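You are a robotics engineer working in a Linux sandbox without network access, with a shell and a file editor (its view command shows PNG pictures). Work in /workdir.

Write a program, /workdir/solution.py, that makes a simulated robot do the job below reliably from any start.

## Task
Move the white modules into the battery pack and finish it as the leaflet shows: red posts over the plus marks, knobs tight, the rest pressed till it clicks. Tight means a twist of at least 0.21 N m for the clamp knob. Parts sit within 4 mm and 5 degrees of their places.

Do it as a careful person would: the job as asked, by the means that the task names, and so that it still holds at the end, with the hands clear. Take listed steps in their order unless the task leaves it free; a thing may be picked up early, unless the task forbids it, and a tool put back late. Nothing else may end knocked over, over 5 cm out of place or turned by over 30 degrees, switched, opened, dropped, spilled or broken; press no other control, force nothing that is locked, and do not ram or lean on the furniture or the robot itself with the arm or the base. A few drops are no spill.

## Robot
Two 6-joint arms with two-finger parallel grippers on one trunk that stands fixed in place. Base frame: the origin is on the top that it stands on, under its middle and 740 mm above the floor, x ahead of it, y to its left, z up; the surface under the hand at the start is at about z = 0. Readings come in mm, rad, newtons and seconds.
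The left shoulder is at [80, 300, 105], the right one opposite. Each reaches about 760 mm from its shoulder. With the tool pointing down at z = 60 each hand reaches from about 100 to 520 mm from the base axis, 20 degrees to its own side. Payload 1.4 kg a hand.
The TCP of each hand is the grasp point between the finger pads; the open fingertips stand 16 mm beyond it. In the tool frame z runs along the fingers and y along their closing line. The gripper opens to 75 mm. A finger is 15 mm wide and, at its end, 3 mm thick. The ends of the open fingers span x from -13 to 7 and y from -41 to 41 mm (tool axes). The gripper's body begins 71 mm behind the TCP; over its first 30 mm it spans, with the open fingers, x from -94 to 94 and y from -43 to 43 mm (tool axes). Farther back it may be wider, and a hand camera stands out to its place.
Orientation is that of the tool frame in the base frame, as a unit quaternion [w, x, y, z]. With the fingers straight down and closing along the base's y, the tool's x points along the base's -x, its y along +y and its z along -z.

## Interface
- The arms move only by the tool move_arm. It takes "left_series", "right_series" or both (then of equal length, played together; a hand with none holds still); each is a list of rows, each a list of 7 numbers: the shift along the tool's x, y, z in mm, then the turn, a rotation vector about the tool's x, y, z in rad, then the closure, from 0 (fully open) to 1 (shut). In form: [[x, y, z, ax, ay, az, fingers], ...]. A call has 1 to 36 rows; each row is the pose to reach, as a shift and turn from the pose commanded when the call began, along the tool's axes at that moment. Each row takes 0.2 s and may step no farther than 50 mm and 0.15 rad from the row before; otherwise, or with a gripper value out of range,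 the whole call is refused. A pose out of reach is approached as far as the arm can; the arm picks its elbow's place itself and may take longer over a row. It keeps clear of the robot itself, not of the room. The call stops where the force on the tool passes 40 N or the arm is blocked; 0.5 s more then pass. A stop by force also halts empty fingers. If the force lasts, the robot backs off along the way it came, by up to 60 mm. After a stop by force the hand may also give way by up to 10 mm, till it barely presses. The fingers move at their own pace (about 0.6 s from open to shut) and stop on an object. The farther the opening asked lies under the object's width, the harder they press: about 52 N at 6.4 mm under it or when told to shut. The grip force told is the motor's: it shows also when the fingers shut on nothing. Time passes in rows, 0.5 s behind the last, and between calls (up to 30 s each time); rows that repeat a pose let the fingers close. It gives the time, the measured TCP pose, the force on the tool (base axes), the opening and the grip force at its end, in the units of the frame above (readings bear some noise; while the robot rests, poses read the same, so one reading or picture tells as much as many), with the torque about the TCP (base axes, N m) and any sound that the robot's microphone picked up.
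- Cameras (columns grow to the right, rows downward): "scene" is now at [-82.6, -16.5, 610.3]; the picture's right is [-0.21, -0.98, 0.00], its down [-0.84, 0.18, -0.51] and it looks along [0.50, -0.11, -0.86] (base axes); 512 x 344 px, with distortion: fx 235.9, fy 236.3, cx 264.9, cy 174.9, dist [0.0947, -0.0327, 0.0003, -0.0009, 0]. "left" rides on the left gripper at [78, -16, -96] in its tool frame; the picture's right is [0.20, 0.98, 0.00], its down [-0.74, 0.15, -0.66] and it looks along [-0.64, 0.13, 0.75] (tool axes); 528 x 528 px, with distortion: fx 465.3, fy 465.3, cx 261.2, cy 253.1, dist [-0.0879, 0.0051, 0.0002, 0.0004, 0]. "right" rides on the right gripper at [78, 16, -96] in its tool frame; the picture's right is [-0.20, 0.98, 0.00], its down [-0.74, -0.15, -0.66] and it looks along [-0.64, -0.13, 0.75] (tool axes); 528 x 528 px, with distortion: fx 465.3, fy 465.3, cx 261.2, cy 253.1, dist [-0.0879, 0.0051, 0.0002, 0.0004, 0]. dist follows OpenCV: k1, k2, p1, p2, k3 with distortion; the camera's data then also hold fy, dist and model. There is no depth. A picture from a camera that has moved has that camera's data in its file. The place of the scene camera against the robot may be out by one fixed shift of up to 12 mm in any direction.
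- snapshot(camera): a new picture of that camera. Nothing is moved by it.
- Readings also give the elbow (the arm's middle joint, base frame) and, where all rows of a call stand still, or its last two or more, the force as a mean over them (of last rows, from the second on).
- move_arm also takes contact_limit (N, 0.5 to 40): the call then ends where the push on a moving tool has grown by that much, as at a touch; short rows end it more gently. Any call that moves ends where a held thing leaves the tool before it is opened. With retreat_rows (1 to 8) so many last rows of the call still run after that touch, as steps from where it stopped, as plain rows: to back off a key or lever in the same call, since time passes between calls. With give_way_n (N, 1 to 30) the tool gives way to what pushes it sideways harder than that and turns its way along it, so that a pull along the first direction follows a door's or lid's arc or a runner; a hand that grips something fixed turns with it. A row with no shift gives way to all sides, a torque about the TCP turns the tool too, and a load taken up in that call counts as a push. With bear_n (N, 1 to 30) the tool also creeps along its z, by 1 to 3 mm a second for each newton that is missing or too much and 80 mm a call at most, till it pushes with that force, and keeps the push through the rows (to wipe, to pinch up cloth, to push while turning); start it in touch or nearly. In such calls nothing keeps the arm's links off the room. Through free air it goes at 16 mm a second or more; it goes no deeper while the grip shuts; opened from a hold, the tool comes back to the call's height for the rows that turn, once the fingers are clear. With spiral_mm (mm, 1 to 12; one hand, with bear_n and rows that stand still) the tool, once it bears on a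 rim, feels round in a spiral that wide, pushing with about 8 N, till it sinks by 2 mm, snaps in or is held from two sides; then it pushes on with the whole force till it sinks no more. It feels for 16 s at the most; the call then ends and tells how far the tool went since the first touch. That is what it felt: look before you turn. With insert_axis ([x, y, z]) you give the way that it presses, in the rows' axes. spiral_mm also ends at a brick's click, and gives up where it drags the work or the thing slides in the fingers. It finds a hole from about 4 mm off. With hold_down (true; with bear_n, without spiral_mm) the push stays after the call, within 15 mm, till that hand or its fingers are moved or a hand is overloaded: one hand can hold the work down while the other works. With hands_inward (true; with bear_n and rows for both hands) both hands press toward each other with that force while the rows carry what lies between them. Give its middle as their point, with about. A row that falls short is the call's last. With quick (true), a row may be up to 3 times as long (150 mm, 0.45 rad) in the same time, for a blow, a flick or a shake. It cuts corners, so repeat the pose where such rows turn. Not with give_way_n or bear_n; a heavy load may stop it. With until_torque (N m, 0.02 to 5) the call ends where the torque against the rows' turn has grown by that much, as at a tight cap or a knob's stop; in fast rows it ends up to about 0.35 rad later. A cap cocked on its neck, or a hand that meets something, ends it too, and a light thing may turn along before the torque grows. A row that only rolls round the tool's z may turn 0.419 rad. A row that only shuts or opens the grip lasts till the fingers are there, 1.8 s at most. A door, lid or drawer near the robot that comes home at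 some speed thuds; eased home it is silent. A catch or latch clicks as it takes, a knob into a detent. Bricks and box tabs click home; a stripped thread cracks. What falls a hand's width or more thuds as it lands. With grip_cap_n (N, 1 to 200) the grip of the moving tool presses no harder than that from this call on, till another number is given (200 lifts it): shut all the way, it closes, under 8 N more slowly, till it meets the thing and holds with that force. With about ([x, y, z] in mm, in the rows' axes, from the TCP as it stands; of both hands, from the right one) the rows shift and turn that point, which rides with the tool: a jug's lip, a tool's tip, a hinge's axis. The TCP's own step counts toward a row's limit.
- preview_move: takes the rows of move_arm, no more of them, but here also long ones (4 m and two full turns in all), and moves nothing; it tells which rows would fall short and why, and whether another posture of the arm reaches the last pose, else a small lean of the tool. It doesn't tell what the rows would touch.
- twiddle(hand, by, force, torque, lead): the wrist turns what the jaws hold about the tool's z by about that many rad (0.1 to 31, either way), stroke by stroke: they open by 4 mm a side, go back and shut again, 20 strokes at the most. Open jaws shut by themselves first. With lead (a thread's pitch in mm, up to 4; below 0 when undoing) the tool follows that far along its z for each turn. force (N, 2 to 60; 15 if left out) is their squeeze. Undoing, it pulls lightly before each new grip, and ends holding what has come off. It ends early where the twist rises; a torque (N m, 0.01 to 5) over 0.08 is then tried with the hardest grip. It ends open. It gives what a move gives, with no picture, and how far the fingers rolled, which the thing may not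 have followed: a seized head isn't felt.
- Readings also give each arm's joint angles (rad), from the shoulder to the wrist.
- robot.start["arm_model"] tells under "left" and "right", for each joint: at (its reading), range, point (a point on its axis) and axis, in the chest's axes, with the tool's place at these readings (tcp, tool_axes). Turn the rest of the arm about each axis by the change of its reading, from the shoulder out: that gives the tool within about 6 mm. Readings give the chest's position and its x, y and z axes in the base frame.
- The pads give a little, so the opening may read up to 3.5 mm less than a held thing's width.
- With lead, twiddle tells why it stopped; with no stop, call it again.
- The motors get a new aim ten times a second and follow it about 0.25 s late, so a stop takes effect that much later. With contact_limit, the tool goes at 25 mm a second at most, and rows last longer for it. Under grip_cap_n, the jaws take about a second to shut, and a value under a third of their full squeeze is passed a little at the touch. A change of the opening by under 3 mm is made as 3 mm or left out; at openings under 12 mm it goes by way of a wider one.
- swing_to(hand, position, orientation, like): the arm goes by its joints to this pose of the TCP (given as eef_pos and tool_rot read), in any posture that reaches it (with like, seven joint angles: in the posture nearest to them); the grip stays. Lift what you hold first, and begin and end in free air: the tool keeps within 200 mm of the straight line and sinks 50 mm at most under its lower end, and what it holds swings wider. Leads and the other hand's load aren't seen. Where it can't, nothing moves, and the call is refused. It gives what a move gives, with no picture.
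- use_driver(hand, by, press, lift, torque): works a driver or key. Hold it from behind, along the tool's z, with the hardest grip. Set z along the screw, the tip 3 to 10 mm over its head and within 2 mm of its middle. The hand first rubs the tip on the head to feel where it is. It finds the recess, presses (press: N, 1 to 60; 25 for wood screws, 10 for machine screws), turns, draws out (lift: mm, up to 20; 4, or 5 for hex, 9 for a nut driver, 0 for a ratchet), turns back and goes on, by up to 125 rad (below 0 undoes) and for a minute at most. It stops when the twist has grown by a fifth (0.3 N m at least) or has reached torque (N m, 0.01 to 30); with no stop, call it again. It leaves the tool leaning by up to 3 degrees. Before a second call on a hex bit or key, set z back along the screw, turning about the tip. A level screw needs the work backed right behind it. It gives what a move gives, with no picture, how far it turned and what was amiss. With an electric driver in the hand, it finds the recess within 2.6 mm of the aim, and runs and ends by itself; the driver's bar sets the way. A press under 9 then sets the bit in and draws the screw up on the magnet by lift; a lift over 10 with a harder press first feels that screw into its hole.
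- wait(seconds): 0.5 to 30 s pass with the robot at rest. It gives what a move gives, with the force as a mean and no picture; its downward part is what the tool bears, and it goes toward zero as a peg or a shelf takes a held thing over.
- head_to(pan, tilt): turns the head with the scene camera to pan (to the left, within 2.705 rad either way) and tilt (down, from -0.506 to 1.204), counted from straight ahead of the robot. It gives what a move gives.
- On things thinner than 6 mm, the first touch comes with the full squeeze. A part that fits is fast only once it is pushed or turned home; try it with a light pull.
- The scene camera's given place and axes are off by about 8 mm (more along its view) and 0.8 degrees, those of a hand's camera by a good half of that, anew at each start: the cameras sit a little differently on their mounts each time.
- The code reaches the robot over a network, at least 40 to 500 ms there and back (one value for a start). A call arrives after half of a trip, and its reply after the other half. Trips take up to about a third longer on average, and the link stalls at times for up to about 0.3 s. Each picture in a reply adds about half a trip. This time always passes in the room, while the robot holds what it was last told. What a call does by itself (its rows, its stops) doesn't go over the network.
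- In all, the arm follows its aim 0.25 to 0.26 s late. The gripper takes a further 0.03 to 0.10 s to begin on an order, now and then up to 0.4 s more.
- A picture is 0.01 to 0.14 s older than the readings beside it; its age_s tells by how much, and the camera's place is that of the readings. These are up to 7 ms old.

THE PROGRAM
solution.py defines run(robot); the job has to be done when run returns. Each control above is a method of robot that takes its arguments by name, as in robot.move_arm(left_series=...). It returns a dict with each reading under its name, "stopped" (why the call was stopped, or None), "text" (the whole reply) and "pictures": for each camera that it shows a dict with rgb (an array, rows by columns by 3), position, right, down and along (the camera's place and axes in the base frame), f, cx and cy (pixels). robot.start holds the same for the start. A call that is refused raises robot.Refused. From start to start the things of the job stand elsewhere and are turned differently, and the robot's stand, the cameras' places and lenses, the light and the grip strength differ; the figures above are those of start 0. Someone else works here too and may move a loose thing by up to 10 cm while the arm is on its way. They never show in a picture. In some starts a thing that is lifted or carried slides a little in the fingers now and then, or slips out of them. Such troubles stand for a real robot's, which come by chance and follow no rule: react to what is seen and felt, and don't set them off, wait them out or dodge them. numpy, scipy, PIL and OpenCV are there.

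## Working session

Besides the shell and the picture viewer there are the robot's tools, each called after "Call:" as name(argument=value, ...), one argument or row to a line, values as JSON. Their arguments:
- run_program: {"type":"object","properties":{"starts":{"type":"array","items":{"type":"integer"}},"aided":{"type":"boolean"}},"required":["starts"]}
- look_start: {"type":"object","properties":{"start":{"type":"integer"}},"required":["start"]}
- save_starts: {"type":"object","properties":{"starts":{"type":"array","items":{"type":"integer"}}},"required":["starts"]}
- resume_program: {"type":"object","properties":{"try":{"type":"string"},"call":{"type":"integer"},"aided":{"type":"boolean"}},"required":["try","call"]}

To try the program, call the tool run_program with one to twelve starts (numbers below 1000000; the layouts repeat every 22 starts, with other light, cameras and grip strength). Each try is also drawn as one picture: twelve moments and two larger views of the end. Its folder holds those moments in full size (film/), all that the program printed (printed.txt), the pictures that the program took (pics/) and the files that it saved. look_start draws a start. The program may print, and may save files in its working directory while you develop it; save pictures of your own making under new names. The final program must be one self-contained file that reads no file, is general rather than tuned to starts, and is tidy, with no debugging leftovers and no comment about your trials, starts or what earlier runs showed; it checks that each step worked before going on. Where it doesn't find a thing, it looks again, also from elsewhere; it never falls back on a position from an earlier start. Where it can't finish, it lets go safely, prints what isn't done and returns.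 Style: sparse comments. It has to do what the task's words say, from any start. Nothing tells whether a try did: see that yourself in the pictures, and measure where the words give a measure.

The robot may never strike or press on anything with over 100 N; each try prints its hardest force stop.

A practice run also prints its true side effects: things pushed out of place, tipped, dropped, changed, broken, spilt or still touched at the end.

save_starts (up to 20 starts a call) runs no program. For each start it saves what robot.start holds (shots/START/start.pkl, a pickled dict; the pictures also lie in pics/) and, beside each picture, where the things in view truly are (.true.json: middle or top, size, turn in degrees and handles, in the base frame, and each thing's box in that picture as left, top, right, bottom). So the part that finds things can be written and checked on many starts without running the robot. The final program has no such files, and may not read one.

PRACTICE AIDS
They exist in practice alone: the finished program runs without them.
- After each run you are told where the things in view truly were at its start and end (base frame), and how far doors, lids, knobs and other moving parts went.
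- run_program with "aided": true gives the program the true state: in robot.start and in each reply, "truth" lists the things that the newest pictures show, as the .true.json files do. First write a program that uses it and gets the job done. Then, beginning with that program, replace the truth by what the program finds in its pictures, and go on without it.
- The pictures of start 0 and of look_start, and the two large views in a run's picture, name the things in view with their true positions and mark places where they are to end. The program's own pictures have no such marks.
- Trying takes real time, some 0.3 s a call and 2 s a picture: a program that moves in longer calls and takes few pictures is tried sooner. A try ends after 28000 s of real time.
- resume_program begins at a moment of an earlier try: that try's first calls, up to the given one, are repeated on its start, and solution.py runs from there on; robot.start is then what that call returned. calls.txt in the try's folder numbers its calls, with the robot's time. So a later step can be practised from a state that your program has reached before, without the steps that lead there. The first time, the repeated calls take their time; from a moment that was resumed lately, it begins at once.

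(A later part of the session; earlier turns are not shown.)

```bash
cd /workdir; cat src/a_base.py; cat src/h_plan.py
```

```text
import contextlib
import functools
import itertools
import math
import numpy as np
import cv2
from scipy.spatial import ConvexHull
from scipy.spatial.transform import Rotation

HANDS = ("left", "right")
SIDE = {"left": 1.0, "right": -1.0}
DEG = math.pi / 180


def rot(v):
    return cv2.Rodrigues(np.asarray(v, float).reshape(3, 1))[0]


def rotvec(R):
    return Rotation.from_matrix(R).as_rotvec()


def rx(a):
    c, s = math.cos(a), math.sin(a)
    return np.array([[1, 0, 0], [0, c, -s], [0, s, c]])


def ry(a):
    c, s = math.cos(a), math.sin(a)
    return np.array([[c, 0, s], [0, 1, 0], [-s, 0, c]])


def rz(a):
    c, s = math.cos(a), math.sin(a)
    return np.array([[c, -s, 0], [s, c, 0], [0, 0, 1]])


def pose(p=(0, 0, 0), R=None):
    T = np.eye(4)
    T[:3, 3] = p
    if R is not None:
        T[:3, :3] = R
    return T


def flat(x, y, yaw, z=0.0):
    return pose((x, y, z), rz(yaw))


def inv(T):
    return pose(-T[:3, :3].T @ T[:3, 3], T[:3, :3].T)


def apply(T, P):
    return np.asarray(P, float) @ T[:3, :3].T + T[:3, 3]


def shifted(T, d):
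    return pose(T[:3, 3] + d, T[:3, :3])


def yaw_of(T):
    return math.atan2(T[1, 0] - T[0, 1], T[0, 0] + T[1, 1])


def wrap(a, period=2 * math.pi):
    return (a + period / 2) % period - period / 2


def unit(v):
    v = np.asarray(v, float)
    return v / (np.linalg.norm(v) + 1e-12)


def angle_between(A, B):
    return math.acos(min(1.0, max(-1.0, (np.trace(A[:3, :3].T @ B[:3, :3]) - 1) / 2)))


def blend(A, B, s):
    return pose(A[:3, 3] + s * (B[:3, 3] - A[:3, 3]), A[:3, :3] @ rot(s * rotvec(A[:3, :3].T @ B[:3, :3])))


def cross_matrix(v):
    return np.array([[0, -v[2], v[1]], [v[2], 0, -v[0]], [-v[1], v[0], 0]])


def nudged(T, d):
    """T shifted by d[:3] and turned about its own origin by d[3:], both in the outer frame's axes."""
    return pose(T[:3, 3] + d[:3], rot(d[3:]) @ T[:3, :3])


def difference(A, B):
    return np.concatenate([A[:3, 3] - B[:3, 3], rotvec(A[:3, :3] @ B[:3, :3].T)])


def lever(r):
    """Carries a shift and turn over to a point r farther on."""
    M = np.eye(6)
    M[:3, 3:] = -cross_matrix(r)
    return M


def both_turned(R):
    return np.kron(np.eye(2), R[:3, :3])


def spread(shift, turn):
    return np.concatenate([np.broadcast_to(shift, 3), np.broadcast_to(turn, 3) * DEG])


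def from_quat(q):
    return Rotation.from_quat([q[1], q[2], q[3], q[0]]).as_matrix()


def to_quat(R):
    x, y, z, w = Rotation.from_matrix(R).as_quat()
    return [float(w), float(x), float(y), float(z)]


# Arm kinematics. Joints: pan, shoulder, elbow, wrist pitch, wrist yaw, roll; signs as for the right arm.

UPPER, FORE, FORE_BEND, WRIST = 264.0, math.hypot(245, 60), math.atan2(60, 245), 74.0
TOOL = np.array([44.0, 0.0, 166.3])
JOINTS = ((2, (0, 0, 105)), (1, (20, 0, 0)), (1, (0, 0, UPPER)), (1, (-60, 0, 245)), (0, (0, 0, WRIST)), (2, (0, 0, 0)))
Q_LOW = np.array([-2.58, -1.535, 0.035, -1.535, -1.535, -2.059])
Q_HIGH = np.array([2.58, 2.059, 3.054, 1.535, 1.535, 2.059])
LEAST_ELBOW = 0.435
LINK_MASSES = ((1, (0, 0, 132), 1.47), (2, (-54, 0, 121), 0.98), (3, (-40, 0, 55), 0.47), (4, (0, 0, 35), 0.4),
               (5, (5, 0, 85), 0.65))


def arm_foot(hand):
    return np.array([60.0, 300.0 * SIDE[hand], 0.0])


def joints_of(hand, read):
    s = -SIDE[hand]
    return np.array([s * read[0], read[1], read[3], read[4], s * (read[5] - math.pi / 2), s * read[6]])


def joints_as_read(hand, q):
    s = -SIDE[hand]
    return [float(v) for v in (s * q[0], q[1], 0, q[2], q[3], s * q[4] + math.pi / 2, s * q[5])]


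def chain(hand, q):
    """The frames of the six joints and of the tool, for one posture or many."""
    frames, T, c, s = [], pose(arm_foot(hand)), np.cos(q), np.sin(q)
    for k, (axis, origin) in enumerate(JOINTS):
        i, j = (axis + 1) % 3, (axis + 2) % 3
        step = np.zeros(c.shape[:-1] + (4, 4)) + pose(origin)
        step[..., i, i] = step[..., j, j] = c[..., k]
        step[..., j, i], step[..., i, j] = s[..., k], -s[..., k]
        T = T @ step
        frames.append(T)
    return frames + [T @ pose(TOOL)]


def fk(hand, q):
    return chain(hand, q)[-1]


def jacobian(frames):
    axes = np.array([F[:3, axis] for F, (axis, _) in zip(frames, JOINTS)])
    return np.hstack([np.cross(axes, frames[-1][:3, 3] - np.array([F[:3, 3] for F in frames[:6]])), axes]).T


def torque_of(frames, point, force):
    """The joint torques (N m) of a force on the tool."""
    return jacobian(frames).T @ np.concatenate([force, np.cross(point - frames[-1][:3, 3], force)]) / 1000


def own_weight(frames):
    J, torque = jacobian(frames), np.zeros(6)
    for k, centre, mass in LINK_MASSES:
        r, f = apply(frames[k], centre) - frames[-1][:3, 3], -9.81e-3 * mass
        torque[:k + 1] += f * (J[2] + r[1] * J[3] - r[0] * J[4])[:k + 1]
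    return torque


def ik(hand, T, offset=0.0):
    """Joint angles, less an offset, for tool poses, and how far (rad) they stay inside the arm's limits."""
    R = T[..., :3, :3]
    x, y, z = np.moveaxis(T[..., :3, 3] - R @ TOOL - arm_foot(hand), -1, 0)
    pan = np.arctan2(y, x)
    c, s = np.cos(pan)[..., None], np.sin(pan)[..., None]
    ahead, aside = c * R[..., 0, :] + s * R[..., 1, :], c * R[..., 1, :] - s * R[..., 0, :]
    pitch = np.arctan2(ahead[..., 2], R[..., 2, 2]) % (2 * math.pi)
    r, h = np.hypot(x, y) - 20 - WRIST * np.sin(pitch), z - 105 - WRIST * np.cos(pitch)
    span = (r * r + h * h - UPPER ** 2 - FORE ** 2) / (2 * UPPER * FORE)
    bend = np.arccos(np.clip(span, -1, 1))
    shoulder = np.arctan2(r, h) - np.arctan2(FORE * np.sin(bend), UPPER + FORE * np.cos(bend))
    elbow = bend + FORE_BEND
    q = np.stack([pan, shoulder, elbow, pitch - shoulder - elbow, -np.arcsin(np.clip(aside[..., 2], -1, 1)),
                  np.arctan2(aside[..., 0], aside[..., 1])], -1) - offset
    stretch = 0.5 * (bend - 0.3) - np.maximum(span - 1, 0)
    return q, np.minimum(np.minimum(q - Q_LOW, Q_HIGH - q).min(-1), stretch)


def within_limits(q, spare=0.0):
    return np.clip(q, np.where(np.arange(6) == 2, LEAST_ELBOW, Q_LOW) + spare, Q_HIGH - spare)


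def reach(hand, T):
    """Joint angles for a tool pose; where it is out of reach, the tool leans so that its fingers still get there."""
    q, weights = ik(hand, T)[0], np.repeat([1.0, 50.0], 3)
    for _ in range(0 if np.array_equal(q, within_limits(q, 0.02)) else 8):
        free, q = np.ones(6, bool), within_limits(q, 0.02)
        frames = chain(hand, q)
        for _ in range(3):
            J = weights[:, None] * jacobian(frames) * free
            step = np.linalg.solve(J.T @ J + 100 * np.eye(6), J.T @ (weights * difference(T, frames[-1])))
            free &= np.abs(within_limits(q + 1e-3 * step, 0.02) - q) > 5e-4 * np.abs(step)
        q = q + np.clip(step, -0.15, 0.15)
    return within_limits(q, 0.02)


def down(yaw, lean=0.0):
    """Tool axes for fingers pointing down, the camera behind them looking toward yaw, the tips leaning that way."""
    return rz(yaw) @ ry(math.pi - lean)


# Planning: room for the arm, paths, and the grasps and stopovers that bring a part to its place.

ROOMY, HEADROOM, LEAST_MARGIN = 15.0, 88.0, 0.04
READY = np.array([0.0, -0.35, 1.55, 1.25, 0.0, 0.0])


class Stop:
    """A place for a part; mouth is the height over it at which the part meets the rim of what takes it."""

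    def __init__(self, where, turn=0.0, mouth=0.0, base=None, seat=None, cost=0.0):
        self.where, self.turn, self.mouth, self.base, self.seat, self.cost = where, turn, mouth, base, seat, cost

    def pose(self, rise=0.0):
        return shifted(self.where() @ flat(0, 0, self.turn), (0, 0, rise))


def berth(hand, q, gaps):
    """How far hand and wrist, at these readings, stay outside the room that the robot keeps clear about itself."""
    frames, column = chain(hand, q), arm_foot(hand) * (1, -1, 1)
    tools, shoulder = frames[-1], frames[1]
    fingers = np.vstack([FINGER_BALLS * (1, s, 1, 1) for s in BOTH])
    balls = np.vstack([fingers, HAND_BALLS * (1, SIDE[hand], 1, 1)])
    P = np.einsum("nij,kj->nki", tools[:, :3, :3], balls[:, :3]) + tools[:, None, :3, 3]
    P[:, :4] += np.sign(fingers[:, 1:2]) * (np.reshape(gaps, (-1, 1)) / 2 * tools[:, :3, 1])[:, None]
    least = np.min([np.linalg.norm(F[:, :2, 3] - column[:2], axis=1) for F in frames[3:5]], axis=0) - PARKED_RADIUS - WRIST_RADIUS
    for points, rods in ((P, FIXED_RODS + [(column + 80 * Z, column + 370 * Z, PARKED_RADIUS)]),
                         ((P - shoulder[:, None, :3, 3]) @ shoulder[:, :3, :3], SHOULDER_RODS)):
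        for a, b, radius in rods:
            along = np.subtract(b, a)
            off = points - a - np.clip((points - a) @ along / (along @ along), 0, 1)[..., None] * along
            least = np.minimum(least, (np.linalg.norm(off, axis=-1) - balls[:, 3]).min(1) - radius)
    return least


def turns_of(kind):
    return np.arange(0, 2 * math.pi - 0.01, kind.period if kind.period > 1 else math.pi / 6)


class Planner:
    def __init__(self, world, ground):
        self.world, self.ground = world, ground
        self.failures = []

    def margin(self, hand, T):
        return self.world.rough_joints(hand, T)[1]

    def easiest(self, hand, tools):
        """The first of these poses that is well within reach and clear of the robot, or else the best of them."""
        q, margins = self.world.rough_joints(hand, np.array(tools))
        return tools[np.minimum(np.minimum(margins / 0.12, (berth(hand, q, self.world.arms[hand].gap) - 4) / 12), 1).argmax()]

    def obstacles(self, hand=None, without=None):
        found = [(t.shape, t.T) for t in self.world.things if not t.hand and t is not without] + [(TRUNK, np.eye(4))]
        for other in HANDS if hand else ():
            if other != hand:
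                arm = self.world.arms[other]
                frames = self.world.links(other, arm.q)
                found += [(LINKS[0], frames[0])] + list(zip(BERTHS, frames))[1:]
                found += [(arm.held.shape, self.world.where(arm.held))] if arm.held else []
        return found

    @staticmethod
    def room_for(shape, T, obstacles, most=ROOMY):
        return min([most] + [gap_between(shape, T, other, at, most) for other, at in obstacles])

    @staticmethod
    def hand_parts(T, gap, held):
        return [(fingers_shape(round(gap)), T, 0), (CASING, T, 2)] + ([(held.shape, T @ held.T, 0)] if held else [])

    def lowest(self, T, gap, held):
        return min(apply(at, shape.hull)[:, 2].min() - extra for shape, at, extra in self.hand_parts(T, gap, held))

    def room(self, hand, T, gap, obstacles, held=None, most=ROOMY):
        """The least distance of arm, hand and load from the table and the obstacles; the bulkier parts need more."""
        q = self.world.rough_joints(hand, T)[0]
        frames = self.world.links(hand, q)
        least = min(most, self.lowest(T, gap, held), berth(hand, q[None], gap)[0] - 3)
        for shape, at, extra in self.hand_parts(T, gap, held):
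            least = self.room_for(shape, at, obstacles, least + 2.5 * extra) - 2.5 * extra
        if held:
            least = self.room_for(held.shape, T @ held.T, list(zip(LINKS, frames))[:2], least)
        for shape, at in list(zip(LINKS, frames))[2:]:
            least = min(least, apply(at, shape.hull)[:, 2].min() - 8, self.room_for(shape, at, obstacles, least + 8) - 8)
        return least

    def opening(self, hand, T, width, obstacles):
        """The gap to open to at a grasp, and the room that is then left on the fingers' tighter side."""
        best = (-np.inf, FULL_GAP)
        for gap in np.minimum(width + np.array([20, 14, 10, 7]), FULL_GAP):
            fingers, inside = fingers_shape(round(gap)), (gap - width) / 2
            if inside > best[0]:
                above = apply(T, fingers.hull)[:, 2].min() + 4
                best = max(best, (min(self.room_for(fingers, T, obstacles, 8), above, inside), float(gap)))
        return best[1], min(best[0], self.room(hand, T, best[1], obstacles, most=8))

    def clear_rise(self, thing, T):
        obstacles = self.obstacles(without=thing)
        rises = (h for h in range(20, 120, 8) if self.room_for(thing.shape, shifted(T, (0, 0, h)), obstacles) > 7)
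        return next(rises, 120)

    def raised(self, hand, q, height):
        """A posture with the tool at that height: straight up as far as that goes, then by the shoulder."""
        T = fk(hand, q)
        for z in np.arange(T[2, 3] + 10, height + 5, 10):
            higher, margin = ik(hand, shifted(T, (0, 0, z - T[2, 3])))
            if margin < 0.08:
                break
            q = higher
        while fk(hand, q)[2, 3] < height - 6 and q[1] > -1.2:
            q = q - (0, 0.02, 0, 0, 0, 0)
        return q

    def detours(self, hand, start, goal):
        """Postures to go by, the plainest first."""
        low = max(fk(hand, q)[2, 3] for q in (start, goal))
        yield []
        ups = [[self.raised(hand, q, low + h) for q in (start, goal)] for h in (0, 25, 55, 90, 140, 200)]
        yield from ups
        tucked = [np.concatenate([q[:1], READY[1:5], q[5:]]) for q in (start, goal)]
        yield from ([up[0], *tucked, up[1]] for up in ups[2:5:2])
        yield tucked
        rng = self.world.rng
        for _ in range(150):
            ends = [((start, goal), *ups)[k][side] for side, k in enumerate(rng.integers(0, 4, 2))]
            between = np.clip(ends + rng.normal(size=(2, 6)) * (0.5, 0.3, 0.4, 0.4, 0.3, 0.6), Q_LOW + 0.45, Q_HIGH - 0.1)
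            yield [ends[0], *between[rng.random(2) < 0.65], ends[1]]

    def path(self, hand, goal):
        """Rows of joint readings from where the arm is to the readings goal, high enough for what may have been moved."""
        arm, obstacles = self.world.arms[hand], self.obstacles(hand)

        def survey(q):
            T = self.world.arm_pose(hand, q, arm.way)
            return self.room(hand, T, arm.gap, obstacles, arm.held), self.lowest(T, arm.gap, arm.held), T[:3, 3]

        rooms, heights, ends = map(np.array, zip(survey(arm.q), survey(goal)))
        best = (np.inf, None)
        for count, between in enumerate(self.detours(hand, arm.q, goal)):
            rows, lack = rows_through(hand, [arm.q, *between, goal]), 0.0
            for q in rows[:-1]:
                room, height, at = survey(q)
                far = np.linalg.norm(ends - at, axis=1)
                lack = max(lack, min(ROOMY - 1, *(rooms - 2 + 0.2 * far)) - room, 0.2 * (min(HEADROOM, *(heights - 6 + 0.6 * far)) - height))
                lack = lack if room > min(7, *(rooms - 2 + 0.05 * far)) else np.inf
                if lack >= best[0]:
                    break
            best = min(best, (lack, rows), key=lambda option: option[0])
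            if best[0] <= 0.3 * max(count - 8, 0):
                return best[1]
        raise NoWay(f"no free way for the {hand} arm")

    def spots(self, thing, most):
        """Free places on the table, the roomiest first."""
        size = np.sort(thing.shape.high - thing.shape.low)[1] / 2
        room = self.ground.room(self.obstacles(without=thing))
        cells = self.ground.points
        usable = (room > size + 14) & (cells[..., 0] > 70) & (cells[..., 0] < 540) & (np.abs(cells[..., 1]) < 560)
        merit = np.where(usable, np.minimum(room - size, 70) - 0.12 * np.abs(cells[..., 1]), -np.inf)
        found = []
        while len(found) < most and np.isfinite(merit.max()):
            found.append(cells[np.unravel_index(merit.argmax(), merit.shape)])
            merit[np.linalg.norm(cells - found[-1], axis=-1) < 65] = -np.inf
        return found

    def table_stops(self, thing):
        """Places on the table, with the part lying as it is laid out or, less safely, standing on its foot or otherwise."""
        rests = thing.kind.rests
        ways = [(rests[0], 0.0)] + [(rests[-1], 2.5)] * (thing.kind in (MONITOR, PLUG)) + [(T, 2.0) for T in thing.kind.falls * thing.fallen]
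        return [Stop(lambda T=flat(*spot[:2], yaw) @ rest: T, cost=cost) for spot in self.spots(thing, 32 if len(ways) < 3 else 16) for rest, cost in ways
                for yaw in np.arange(12) * math.pi / 6]

    def costs(self, tools, grasps, rises, margins):
        """For each pose of a part, hand and grasp: how awkward it is, by the arm's limits, the tool's lean and what has failed."""
        lean = np.arccos(np.clip(-tools[..., 2, 2], -1, 1))
        lowest = np.minimum((tools[..., 2, :3] @ CASING.hull.T).min(-1) - 3, (tools[..., 2, :3] @ fingers_shape(40).hull.T).min(-1))
        base = np.where((lean < 1.12) & (lowest + tools[..., 2, 3] > 0.5), 1.5 * lean ** 2 + [g.cost for g in grasps], np.inf)
        above = tools.copy()
        above[..., 2, 3] += np.array(rises)[:, None]
        gaps, costs = np.broadcast_to([g.span + 10 for g in grasps], lean.shape), []
        for hand in HANDS:
            q, margin = self.world.rough_joints(hand, tools)
            margin = np.minimum(margin, self.margin(hand, above) + 0.02)
            cost = np.where(margin > margins, base + 30 * np.maximum(0.3 - margin, 0) ** 2 + 60 * np.maximum(0.085 - margin, 0), np.inf)
            near = np.isfinite(cost) & (tools[..., 0, 3] < 380)
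            if near.any():
                clear = berth(hand, q[near], gaps[near])
                cost[near] += np.where(clear > 4, np.maximum(22 - clear, 0) ** 2 / 90, np.inf)
            for T in (T for by, T in self.failures if by == hand):
                turn = np.arccos(np.clip((np.sum(tools[..., :3, :3] * T[:3, :3], axis=(-1, -2)) - 1) / 2, -1, 1))
                cost += 2.5 * np.exp(-turn / 0.3 - np.sum((tools[..., :3, 3] - T[:3, 3]) ** 2, axis=-1) / 50 ** 2)
            costs.append(cost)
        return np.stack(costs, 1)

    def possible(self, thing, grasps):
        """Yields hand and grasp wherever there is reach and room to take a part as it lies, the handiest first."""
        tools = np.array([thing.T @ g.entry for g in grasps]).reshape(1, -1, 4, 4)
        cost, obstacles = self.costs(tools, grasps, [12], LEAST_MARGIN)[0], self.obstacles(without=thing)
        for k in np.argsort(cost, axis=None)[:min(np.isfinite(cost).sum(), 400)]:
            hand, grasp = HANDS[k // len(grasps)], grasps[k % len(grasps)]
            if self.opening(hand, thing.T @ grasp.entry, grasp.span, obstacles)[1] > 0.8:
                yield hand, grasp

    def makeshifts(self, thing, most=30):
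        """Grasps off the middle or askew by which a part that lies badly can be taken at all."""
        grasps = [Grasp(g.T, g.width, g.cost + 1 + (skew / 0.2) ** 2, skew, thing.T[2, :3])
                  for g in thing.kind.grasps + thing.kind.makeshifts + thing.kind.rightings * thing.fallen for skew in fan(0.42, 0.14)]
        return [grasp for _, grasp in itertools.islice(self.possible(thing, grasps), most)]

    def drag(self, thing):
        """Hand, grasp and shift by which a part that is out of reach can be drawn nearer, by its far edge or a handle."""
        if min(np.linalg.norm(thing.T[:3, 3] - arm_foot(hand)) for hand in HANDS) < 400:
            return None
        up, obstacles = thing.T[2, :3], self.obstacles(without=thing)
        grasps = [Grasp(shifted(g.T, -up * abs(tilt) * g.width / 7), g.width, g.cost + (tilt / 0.25) ** 2, tilt, np.cross(g.T[:3, 1], up), 12)
                  for g in thing.kind.makeshifts if g.T[:3, 2] @ up < -0.75 for tilt in fan(0.6, 0.1)] + thing.kind.handles
        spare = min(10, self.room_for(thing.shape, thing.T, obstacles))
        for hand, grasp in self.possible(thing, grasps):
            T, inward = thing.T @ grasp.entry, unit((arm_foot(hand) - thing.T[:3, 3]) * (1, 1, 0))
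            shifts = [np.zeros(3)]
            for turn in (0, 0.4, -0.4, 0.8, -0.8):
                for shift in np.arange(10, 121, 10)[:, None] * (rz(turn) @ inward):
                    if (self.room_for(thing.shape, shifted(thing.T, shift), obstacles) < spare
                            or self.margin(hand, shifted(T, shift)) < LEAST_MARGIN
                            or self.room(hand, shifted(T, shift), grasp.span + 7, obstacles) < 0.8):
                        break
                    shifts.append(shift)
            shift = max(shifts, key=inward.dot)
            if shift @ inward > 25:
                return hand, grasp, shift
        return None

    def route(self, thing, goals, stopovers=()):
        """The cheapest way to one of the goals: its cost, and hand, grasp and stop of its first leg; None if there is none."""
        best = self.search(thing, goals, [])
        if best is None or best[0] > 4:
            stopovers = list(stopovers) + self.table_stops(thing)
            best = self.search(thing, goals, stopovers)
            if not thing.hand and (best is None or best[0] > 6):
                best = self.search(thing, goals, stopovers, self.makeshifts(thing)) or best
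        return best

    def search(self, thing, goals, stopovers, makeshifts=()):
        grasps = thing.kind.grasps + thing.kind.rightings * thing.fallen
        plain, ends = len(grasps), slice(1, 1 + len(goals))
        grasps += [Grasp(inv(thing.T), thing.width)] if thing.hand else makeshifts
        stops = [None] + goals + stopovers
        poses = [self.world.where(thing)] + [stop.pose() for stop in stops[1:]]
        tools = np.array(poses)[:, None] @ np.array([g.T for g in grasps])
        tools[0] = poses[0] @ np.array([g.entry for g in grasps])
        rises = [12] + [self.clear_rise(thing, goals[0].pose())] * len(goals) + [25 + stop.mouth for stop in stopovers]
        margins = np.full(tools.shape[:2], 0.085)
        margins[0] = margins[:, plain:] = LEAST_MARGIN
        puts = self.costs(tools, grasps, rises, margins)
        if thing.kind is KNOB:
            for k, hand in enumerate(HANDS):
                puts[ends, k] += 25 * (1 + tools[ends, :, 2, 2]).clip(0) ** 0.5 + (ik(hand, tools[ends])[0][..., 5] + 1.6).clip(0)
        picks = puts.copy()
        picks[1:, :, plain:] = np.inf
        puts[1:] += np.array([stop.cost for stop in stops[1:]])[:, None, None]
        if thing.hand:
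            puts[ends, :, -1] += 5 * thing.setbacks ** 2
            picks[0] = np.inf
            picks[0, HANDS.index(thing.hand), -1] = 0
        else:
            puts[[bool(stop and stop.base) for stop in stops], :, plain:] = np.inf
        picks, puts = picks.reshape(len(stops), -1), puts.reshape(len(stops), -1)
        obstacles, checked = self.obstacles(without=thing), {(0, picks[0].argmin())} if thing.hand else set()
        for _ in range(900):
            total, legs = cheapest(picks, puts, len(goals))
            if not np.isfinite(total):
                return None
            touched = {(node, label) for start, label, stop in legs for node in (start, stop)}
            if checked.issuperset(touched):
                _, label, stop = legs[0]
                return total, HANDS[label // len(grasps)], grasps[label % len(grasps)], stops[stop]
            for node, label in touched - checked:
                checked.add((node, label))
                hand, k = HANDS[label // len(grasps)], label % len(grasps)
                room = self.opening(hand, tools[node, k], grasps[k].width if node else grasps[k].span, obstacles)[1]
                more = 0.15 * max(6 - room, 0) if room > (-0.5 if thing.hand and k == plain else 0.8) else np.inf
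                if node > len(goals) and not stops[node].base:
                    more += 2 * (room < 3)
                    if self.room_for(thing.shape, poses[node], obstacles) < 12:
                        puts[node] = np.inf
                picks[node, label] += more
                puts[node, label] += more
        return None

    def view_pose(self, hand, target, distance, aside=0.0):
        """A free pose of the tool from which its camera sees a point, from about that far and that far round."""
        other = next(name for name in HANDS if name != hand)
        screens = [(TRUNK, np.eye(4)), (CASING, self.world.tool(other))] + list(zip(LINKS, chain(other, self.world.arms[other].q)))
        arm, mount, obstacles = self.world.arms[hand], self.world.mount(hand), self.obstacles(hand)
        bearing = math.atan2(*(target - arm_foot(hand))[1::-1])
        eye, sight = mount[:3, 3], mount[:3, :3] @ unit((0, -0.2, 1))
        grid = np.meshgrid(fan(3.0, 0.3), fan(0.75, 0.15), fan(0.6, 0.3), (0.7, 0.85, 1, 1.2, 1.5))
        turn, lean, tilt, farther = (values.ravel() for values in grid)
        tools = np.tile(np.eye(4), (len(turn), 1, 1))
        tools[:, :3, :3] = Rotation.from_euler("ZYX", np.column_stack([bearing + turn, math.pi - lean, tilt])).as_matrix()
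        tools[:, :3, 3] = target - np.einsum("nij,nj->ni", tools[:, :3, :3], eye + sight * distance * farther[:, None])
        q, margins = self.world.rough_joints(hand, tools)
        costs = np.abs(turn - aside) + 1.5 * np.abs(lean + 0.3) + 3 * np.abs(farther - 1) + 2 * np.abs(tilt)
        usable = np.flatnonzero((margins > 0.1) & (q[:, 0] * SIDE[hand] > -1.75) & (tools[:, 2, 3] > HEADROOM + 30))
        for k in usable[np.argsort(costs[usable])][:300]:
            line = np.linspace(apply(tools[k], eye), target, 20)[:-1]
            own = list(zip(LINKS, chain(hand, q[k])))[:2]
            if all(shape.distance(apply(inv(at), line), 15) > 8 for shape, at in screens + own) and \
                    self.room(hand, tools[k], arm.gap, obstacles, arm.held, 30) > 25:
                return tools[k]
        return None


def cheapest(picks, puts, goals, stopover=3.0):
    """The cheapest chain of at most four legs from node 0 to one of the next nodes: its cost and (start, label, stop) of each."""
    labels = np.arange(picks.shape[1])
    to = puts[1:1 + goals].argmin(0) + 1
    values, steps = [puts[to, labels]], [(to, None)]
    for _ in range(3 * (len(picks) > 1 + goals)):
        onward = picks + values[-1]
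        onward[:1 + goals] = np.inf
        through = puts + onward.min(1)[:, None] + stopover
        to = through.argmin(0)
        values.append(through[to, labels])
        steps.append((to, onward.argmin(1)))
    totals = picks[0] + np.array(values)
    depth, label = np.unravel_index(totals.argmin(), totals.shape)
    legs, start = [], 0
    for to, following in steps[depth::-1]:
        legs.append((start, label, to[label]))
        start, label = to[label], None if following is None else following[to[label]]
    return float(totals.min()), legs


def rows_through(hand, postures):
    """Joint readings, row by row, along straight lines between postures, slowing down at each."""
    rows = []
    for a, b in zip(postures, postures[1:]):
        poses = [fk(hand, a + s * (b - a)) for s in np.linspace(0, 1, 6)]
        length = sum(max(np.linalg.norm(B[:3, 3] - A[:3, 3]) / 36, angle_between(A, B) / 0.11) for A, B in zip(poses, poses[1:]))
        count = math.ceil(length) + 3
        speed = np.minimum(np.minimum(np.arange(count) + 1, count - np.arange(count) - 0.5), 3)
        rows += [a + s * (b - a) for s in np.cumsum(speed) / speed.sum()] if length > 0.01 else []
    return rows or [postures[-1]]
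```

```bash
cd /workdir; cat src/j_job.py
```

```text
# Picking a part up and setting it down.

SLIDES = (spread((0.3, 0.1, 0.3), (0.2, 0.6, 0.2)), spread((4, 0.5, 4), (1, 6, 1)), spread((8, 1, 8), (2, 20, 2)))
SEATED = spread((0.4, 0.4, 0.3), (0.3, 0.3, 0.3))
TRIES = ((0, 0), (0, 0), (0, 0), (2, 0), (-2, 0), (0, 0), (0, 2), (0, -2), (4, 0), (-4, 0))
FINGERTIPS = np.array([(0, -20, 10), (0, 20, 10)])


def key_points(kind):
    """Points on a part's foot that have to meet their places."""
    reach = {FRAME: (STUD, 0), LINK: (BAY / 2, 0), MODULE: (25, 58), SPACER: (0, 47), MONITOR: (20, 0), PLUG: (15, 0)}.get(kind, (0, 0))
    return np.array([(s * reach[0], s * reach[1], 0) for s in BOTH])


def heading(T):
    return yaw_of(T @ pose(R=ry(math.pi)))


def top_of(thing):
    return apply(thing.T, thing.shape.hull)[:, 2].max()


class Handler(Cell):
    def __init__(self, robot):
        super().__init__(robot)
        self.attempt = None

    @property
    def held(self):
        return next((thing for thing in self.world.things if thing.hand), None)

    def backed_off(self, hand, T, rise):
        """A pose that much higher, backed along the tool as far as the arm's reach allows."""
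        back = -T[:3, 2] / max(-T[2, 2], 0.7)
        return self.planner.easiest(hand, [shifted(T, rise * (s * back + (1 - s) * Z)) for s in (1, 0.5, 0, 1.5)])

    def lift(self, hand, rise):
        arm = self.arms[hand]
        if self.planner.margin(hand, shifted(arm.tool, (0, 0, rise))) > 0.02:
            arm.move(shifted(arm.tool, (0, 0, rise)), 10, touching=True)
        else:
            arm.follow(rows_through(hand, [arm.posture.q, self.planner.raised(hand, arm.posture.q, arm.reading[2, 3] + rise + 6)]),
                       touching=True)

    def sees(self, hand, thing, view):
        """Whether a thing shows about where it is thought to be; it may have tipped or not have gone all the way in."""
        self.eyes.look(hand, view)
        doubt = spread((4, 4, 2), (6, 6, 4) if thing.kind in (MONITOR, PLUG) or thing.dropped and thing.loose else (1.5, 1.5, 4))
        was = thing.T #dbg
        seen = thing in self.world.things and \
            self.world.best_fit(hand, view, thing, (0 * doubt, doubt), -thing.T[:3, :3] @ thing.shape.middle)
        if seen and thing.kind is FRAME:
            self.eyes.find_ends(hand, view, thing)
        if not seen or self.world.last_merit < 0.4 or angle_between(was, thing.T) > 3 * DEG or np.linalg.norm((was - thing.T)[:3, 3]) > 2.5: dbg('sees', seen, seen and '%.2f' % self.world.last_merit, mmdeg(difference(thing.T, was))) #dbg
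        return seen

    def see_target(self, hand, thing, sd, surely=True):
        self.world.loosen(thing.at, sd)
        view = self.eyes.take(hand)
        if self.sees(hand, thing, view):
            self.mind_way_up(hand, view, thing)
        elif surely or thing not in self.world.things or self.eyes.shown(hand, view, thing)[0] > 0.4:
            self.eyes.lose(thing)
            raise Trouble(f"the {thing} is not where it was")

    def mind_way_up(self, hand, view, thing):
        if self.eyes.is_upended(hand, view, thing):
            raise Slip(f"the {thing} is the other way up")

    def see_load(self, thing, others=()):
        """Fits the held thing, which may have slid, and the things that it is to meet; gives those of them that fit."""
        hand, helper = thing.hand, self.arms[thing.hand].other.hand
        if not self.arms[hand].holds(thing.width):
            raise Slip(f"the {thing} has slipped")
        view = self.eyes.take(hand)
        was = thing.T #dbg
        seen = self.world.best_fit(hand, view, thing, SLIDES, thing.T[:3, 3])
        if self.world.last_merit < 0.4 or np.linalg.norm(apply(thing.T, thing.shape.middle) - apply(was, thing.shape.middle)) > 2.5 or angle_between(was, thing.T) > 3 * DEG: dbg('load %.2f' % self.world.last_merit, mmdeg(difference(thing.T, was))) #dbg
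        fitted = self.eyes.track(hand, view, others)
        if seen:
            self.mind_way_up(hand, view, thing)
        if helper not in self.parked:
            was = inv(self.chassis.T) @ self.world.where(thing) #dbg
            view = self.eyes.take(helper)
            self.eyes.track(helper, view, others)
            seen |= self.world.best_fit(helper, view, thing, (SLIDES[0] * (not seen), *SLIDES[1:]), thing.T[:3, 3])
            if thing.kind is FRAME:
                self.eyes.find_ends(helper, view, thing)
            dbg('helper %.2f' % self.world.last_merit, mmdeg(difference(inv(self.chassis.T) @ self.world.where(thing), was))) #dbg
        thing.unseen = 0 if seen else thing.unseen + 1
        return fitted

    def bring_helper(self, thing):
        """Sets the other hand's camera where it sees the held thing from another side."""
        helper = self.arms[thing.hand].other.hand
        points = apply(self.world.where(thing), key_points(thing.kind))
        target = min(points, key=lambda point: np.linalg.norm(point - arm_foot(helper)))
        across = math.atan2(*self.world.tool(thing.hand)[1::-1, 1]) - math.atan2(*(target - arm_foot(helper))[1::-1])
        T = self.planner.view_pose(helper, target, 230, wrap(across, math.pi))
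        if T is not None:
            self.parked.discard(helper)
            with contextlib.suppress(NoWay):
                self.go(helper, self.arms[helper].joints_for(T))

    def take_hold(self, thing, hand, grasp):
        arm = self.take_up(hand)

        def tool_at(rise=0.0):
            return self.backed_off(hand, thing.T @ grasp.entry, rise)

        self.attempt = (hand, tool_at())
        gap = self.planner.opening(hand, tool_at(), grasp.span, self.planner.obstacles(without=thing))[0]
        dbg('pick', thing, hand, 'lean %.0f gap %.0f' % (math.acos(-tool_at()[2, 2]) / DEG, gap), thing.T[:3, 3], '' if grasp in thing.kind.grasps else 'MAKESHIFT %s %.0f' % (apply(grasp.T, (0, 0, 10)), angle_between(grasp.T, grasp.entry) / DEG)) #dbg
        depth = top_of(thing) - apply(tool_at(), (0, 0, 16))[2]
        arm.closure = 1 - gap / FULL_GAP
        self.travel(hand, tool_at(depth + 35))
        self.see_target(hand, thing, spread((2, 2, 0), (0, 0, 2)), surely=False)
        arm.move(tool_at(depth + 6))
        self.see_target(hand, thing, spread((0.5, 0.5, 0), (0, 0, 0.5)))
        arm.settle(tool_at(depth + 6), FINGERTIPS, 0.3 * (gap - grasp.span), 3)
        arm.move(tool_at(), 10)
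        self.eyes.track(hand, self.eyes.take(hand), [thing])
        if arm.miss(tool_at(), FINGERTIPS) > 7 or not arm.settle(tool_at(), FINGERTIPS, 1.3, 3) < 4:
            raise Trouble(f"the fingers do not get round the {thing}")
        off = mmdeg(difference(inv(tool_at()) @ arm.tool, np.eye(4))) #dbg
        arm.grip(0)
        dbg('at grasp', off, 'gap', arm.posture.gap, grasp.width) #dbg

    def draw_nearer(self, thing, hand, grasp, shift):
        arm = self.arms[hand]
        self.take_hold(thing, hand, grasp)
        before = arm.tool
        arm.move(shifted(before, shift), 8, touching=True)
        arm.grip(min(grasp.span + 14, FULL_GAP))
        thing.T = shifted(thing.T, (arm.tool - before)[:3, 3] * (1, 1, 0))
        arm.move(shifted(arm.tool, 55 * -arm.tool[:3, 2]), 10, touching=True)
        self.see_target(hand, thing, spread((12, 12, 0), (0, 0, 12)))

    def pick(self, thing, hand, grasp):
        arm, world, rise = self.arms[hand], self.world, self.planner.clear_rise(thing, thing.T)
        self.take_hold(thing, hand, grasp)
        if not arm.holds(grasp.width):
            world.loosen(thing.at, spread((4, 4, 0), (0, 0, 6)))
            raise Trouble(f"the {thing} was missed")
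        world.attach(thing, hand, grasp)
        if grasp not in thing.kind.grasps:
            world.loosen(thing.at, spread((2, 0.5, 2), (3, 4, 3)), thing.T[:3, 3])
            thing.setbacks, rise = 1, rise + 15
        self.lift(hand, rise)
        self.see_load(thing)

    def height_over(self, thing, stop):
        return apply(inv(stop.pose()) @ self.world.where(thing), key_points(thing.kind))[:, 2].max()

    def enter(self, thing, stop, has_entered):
        """Lowers the held thing onto a stop, looking and aiming anew till it has gone in."""
        hand, world = thing.hand, self.world
        arm = self.take_up(hand)
        beside = [stop.base] + [t for t in world.things if stop.seat and t.kind.mass and not t.loose] if stop.base else []

        def tool_at(rise):
            return stop.pose(rise) @ inv(thing.T)

        def hover():
            self.travel(hand, tool_at(self.planner.clear_rise(thing, stop.pose()) + 8))
            return self.see_load(thing, beside)

        def mind_hold():
            room = self.planner.opening(hand, tool_at(0), thing.width, self.planner.obstacles())[1]
            if room < -2 or self.planner.margin(hand, tool_at(0)) < 0.01:
                raise Trouble(f"the {thing} has shifted in the fingers")
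            if stop.base and thing.unseen > 2:
                raise Trouble(f"the {thing} does not hang as it should")

        def off(): #dbg
            return mmdeg(difference(inv(stop.pose()) @ world.where(thing), np.eye(4))) #dbg
        dbg('put', thing, stop.seat and stop.seat.local[:3, 3], 'lean %.0f' % (math.acos(-tool_at(0)[2, 2]) / DEG), stop.pose()[:3, 3]) #dbg
        self.attempt = (hand, tool_at(0))
        world.shake(beside, 0.7)
        if not hover() and beside:
            dbg('BASE NOT SEEN') #dbg
            self.regain(beside)
            hover()
        if thing.kind is FRAME:
            self.bring_helper(thing)
            self.see_load(thing, beside)
            arm.move(tool_at(self.height_over(thing, stop)), 10)
        arm.push_at = apply(thing.T, thing.shape.middle)
        for attempt, (ahead, aside) in enumerate(TRIES):
            mind_hold()
            aim = rz(heading(arm.tool)) @ (ahead, aside, 0) * (0.7 if thing.kind is FRAME else 1)
            arm.move(shifted(tool_at(stop.mouth + 5), aim), 10)
            if attempt == (0 if stop.cost or thing.kind is PLUG and stop.base or thing.unseen else 1):
                self.bring_helper(thing)
            self.see_load(thing, beside)
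            mind_hold()
            if stop.base:
                arm.settle(shifted(tool_at(stop.mouth + 3), aim), apply(thing.T, key_points(thing.kind)), 0.8)
            over = off() #dbg
            arm.sounds.clear()
            arm.move(shifted(tool_at(-1), aim), 6, push=3)
            dbg('over', over, 'down', off(), arm.sounds) #dbg
            if has_entered():
                return
        raise Trouble(f"the {thing} does not go in")

    def put(self, thing, stop):
        self.enter(thing, stop, lambda: not stop.base or self.height_over(thing, stop) < min(stop.mouth - 3, 8))
        self.let_go(thing, stop)
        if thing.unseen:
            self.eyes.lose(thing)

    def let_go(self, thing, stop):
        hand, world = thing.hand, self.world
        arm = self.take_up(hand)
        gap = self.planner.opening(hand, arm.tool, thing.width, self.planner.obstacles())[0]
        if stop.seat:
            world.detach(thing, stop.pose(), SEATED, world.place(stop.base))
            thing.loose = False
        elif stop.base:
            world.detach(thing, stop.pose(), 2 * SEATED, world.place(stop.base))
        else:
            off = difference(world.where(thing), stop.pose()) * (1, 1, 0, 0, 0, 1)
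            world.detach(thing, nudged(stop.pose(), off), spread((2, 2, 0.3), (0.5, 0.5, 2)), world.place(thing))
        arm.relax()
        arm.grip(gap)
        if arm.posture.gap < gap - 4:
            dbg('OPENING BLOCKED', gap, arm.posture.gap) #dbg
            arm.grip(max(arm.posture.gap - 3, thing.width + 3))
        arm.move(self.backed_off(hand, arm.tool, top_of(thing) - apply(arm.tool, (0, 0, 16))[2] + 25), 10)

    def recover(self):
        """After a mishap: finds out what the hands still hold, and lifts them clear."""
        for hand, arm in self.arms.items():
            thing = arm.posture.held
            if hand in self.parked:
                continue
            if thing and not arm.holds(thing.width):
                self.world.detach(thing, self.world.where(thing), SEATED, None)
                self.eyes.lose(thing)
            with contextlib.suppress(Trouble):
                if arm.push:
                    arm.relax()
                if arm.closure == 1 and not arm.posture.held:
                    arm.grip(arm.posture.gap + 12)
                load = arm.posture.held
                lowest = apply(self.world.where(load), load.shape.hull)[:, 2].min() if load else arm.tool[2, 3] - 16
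                if lowest < 115:
                    self.lift(hand, 125 - lowest)
```

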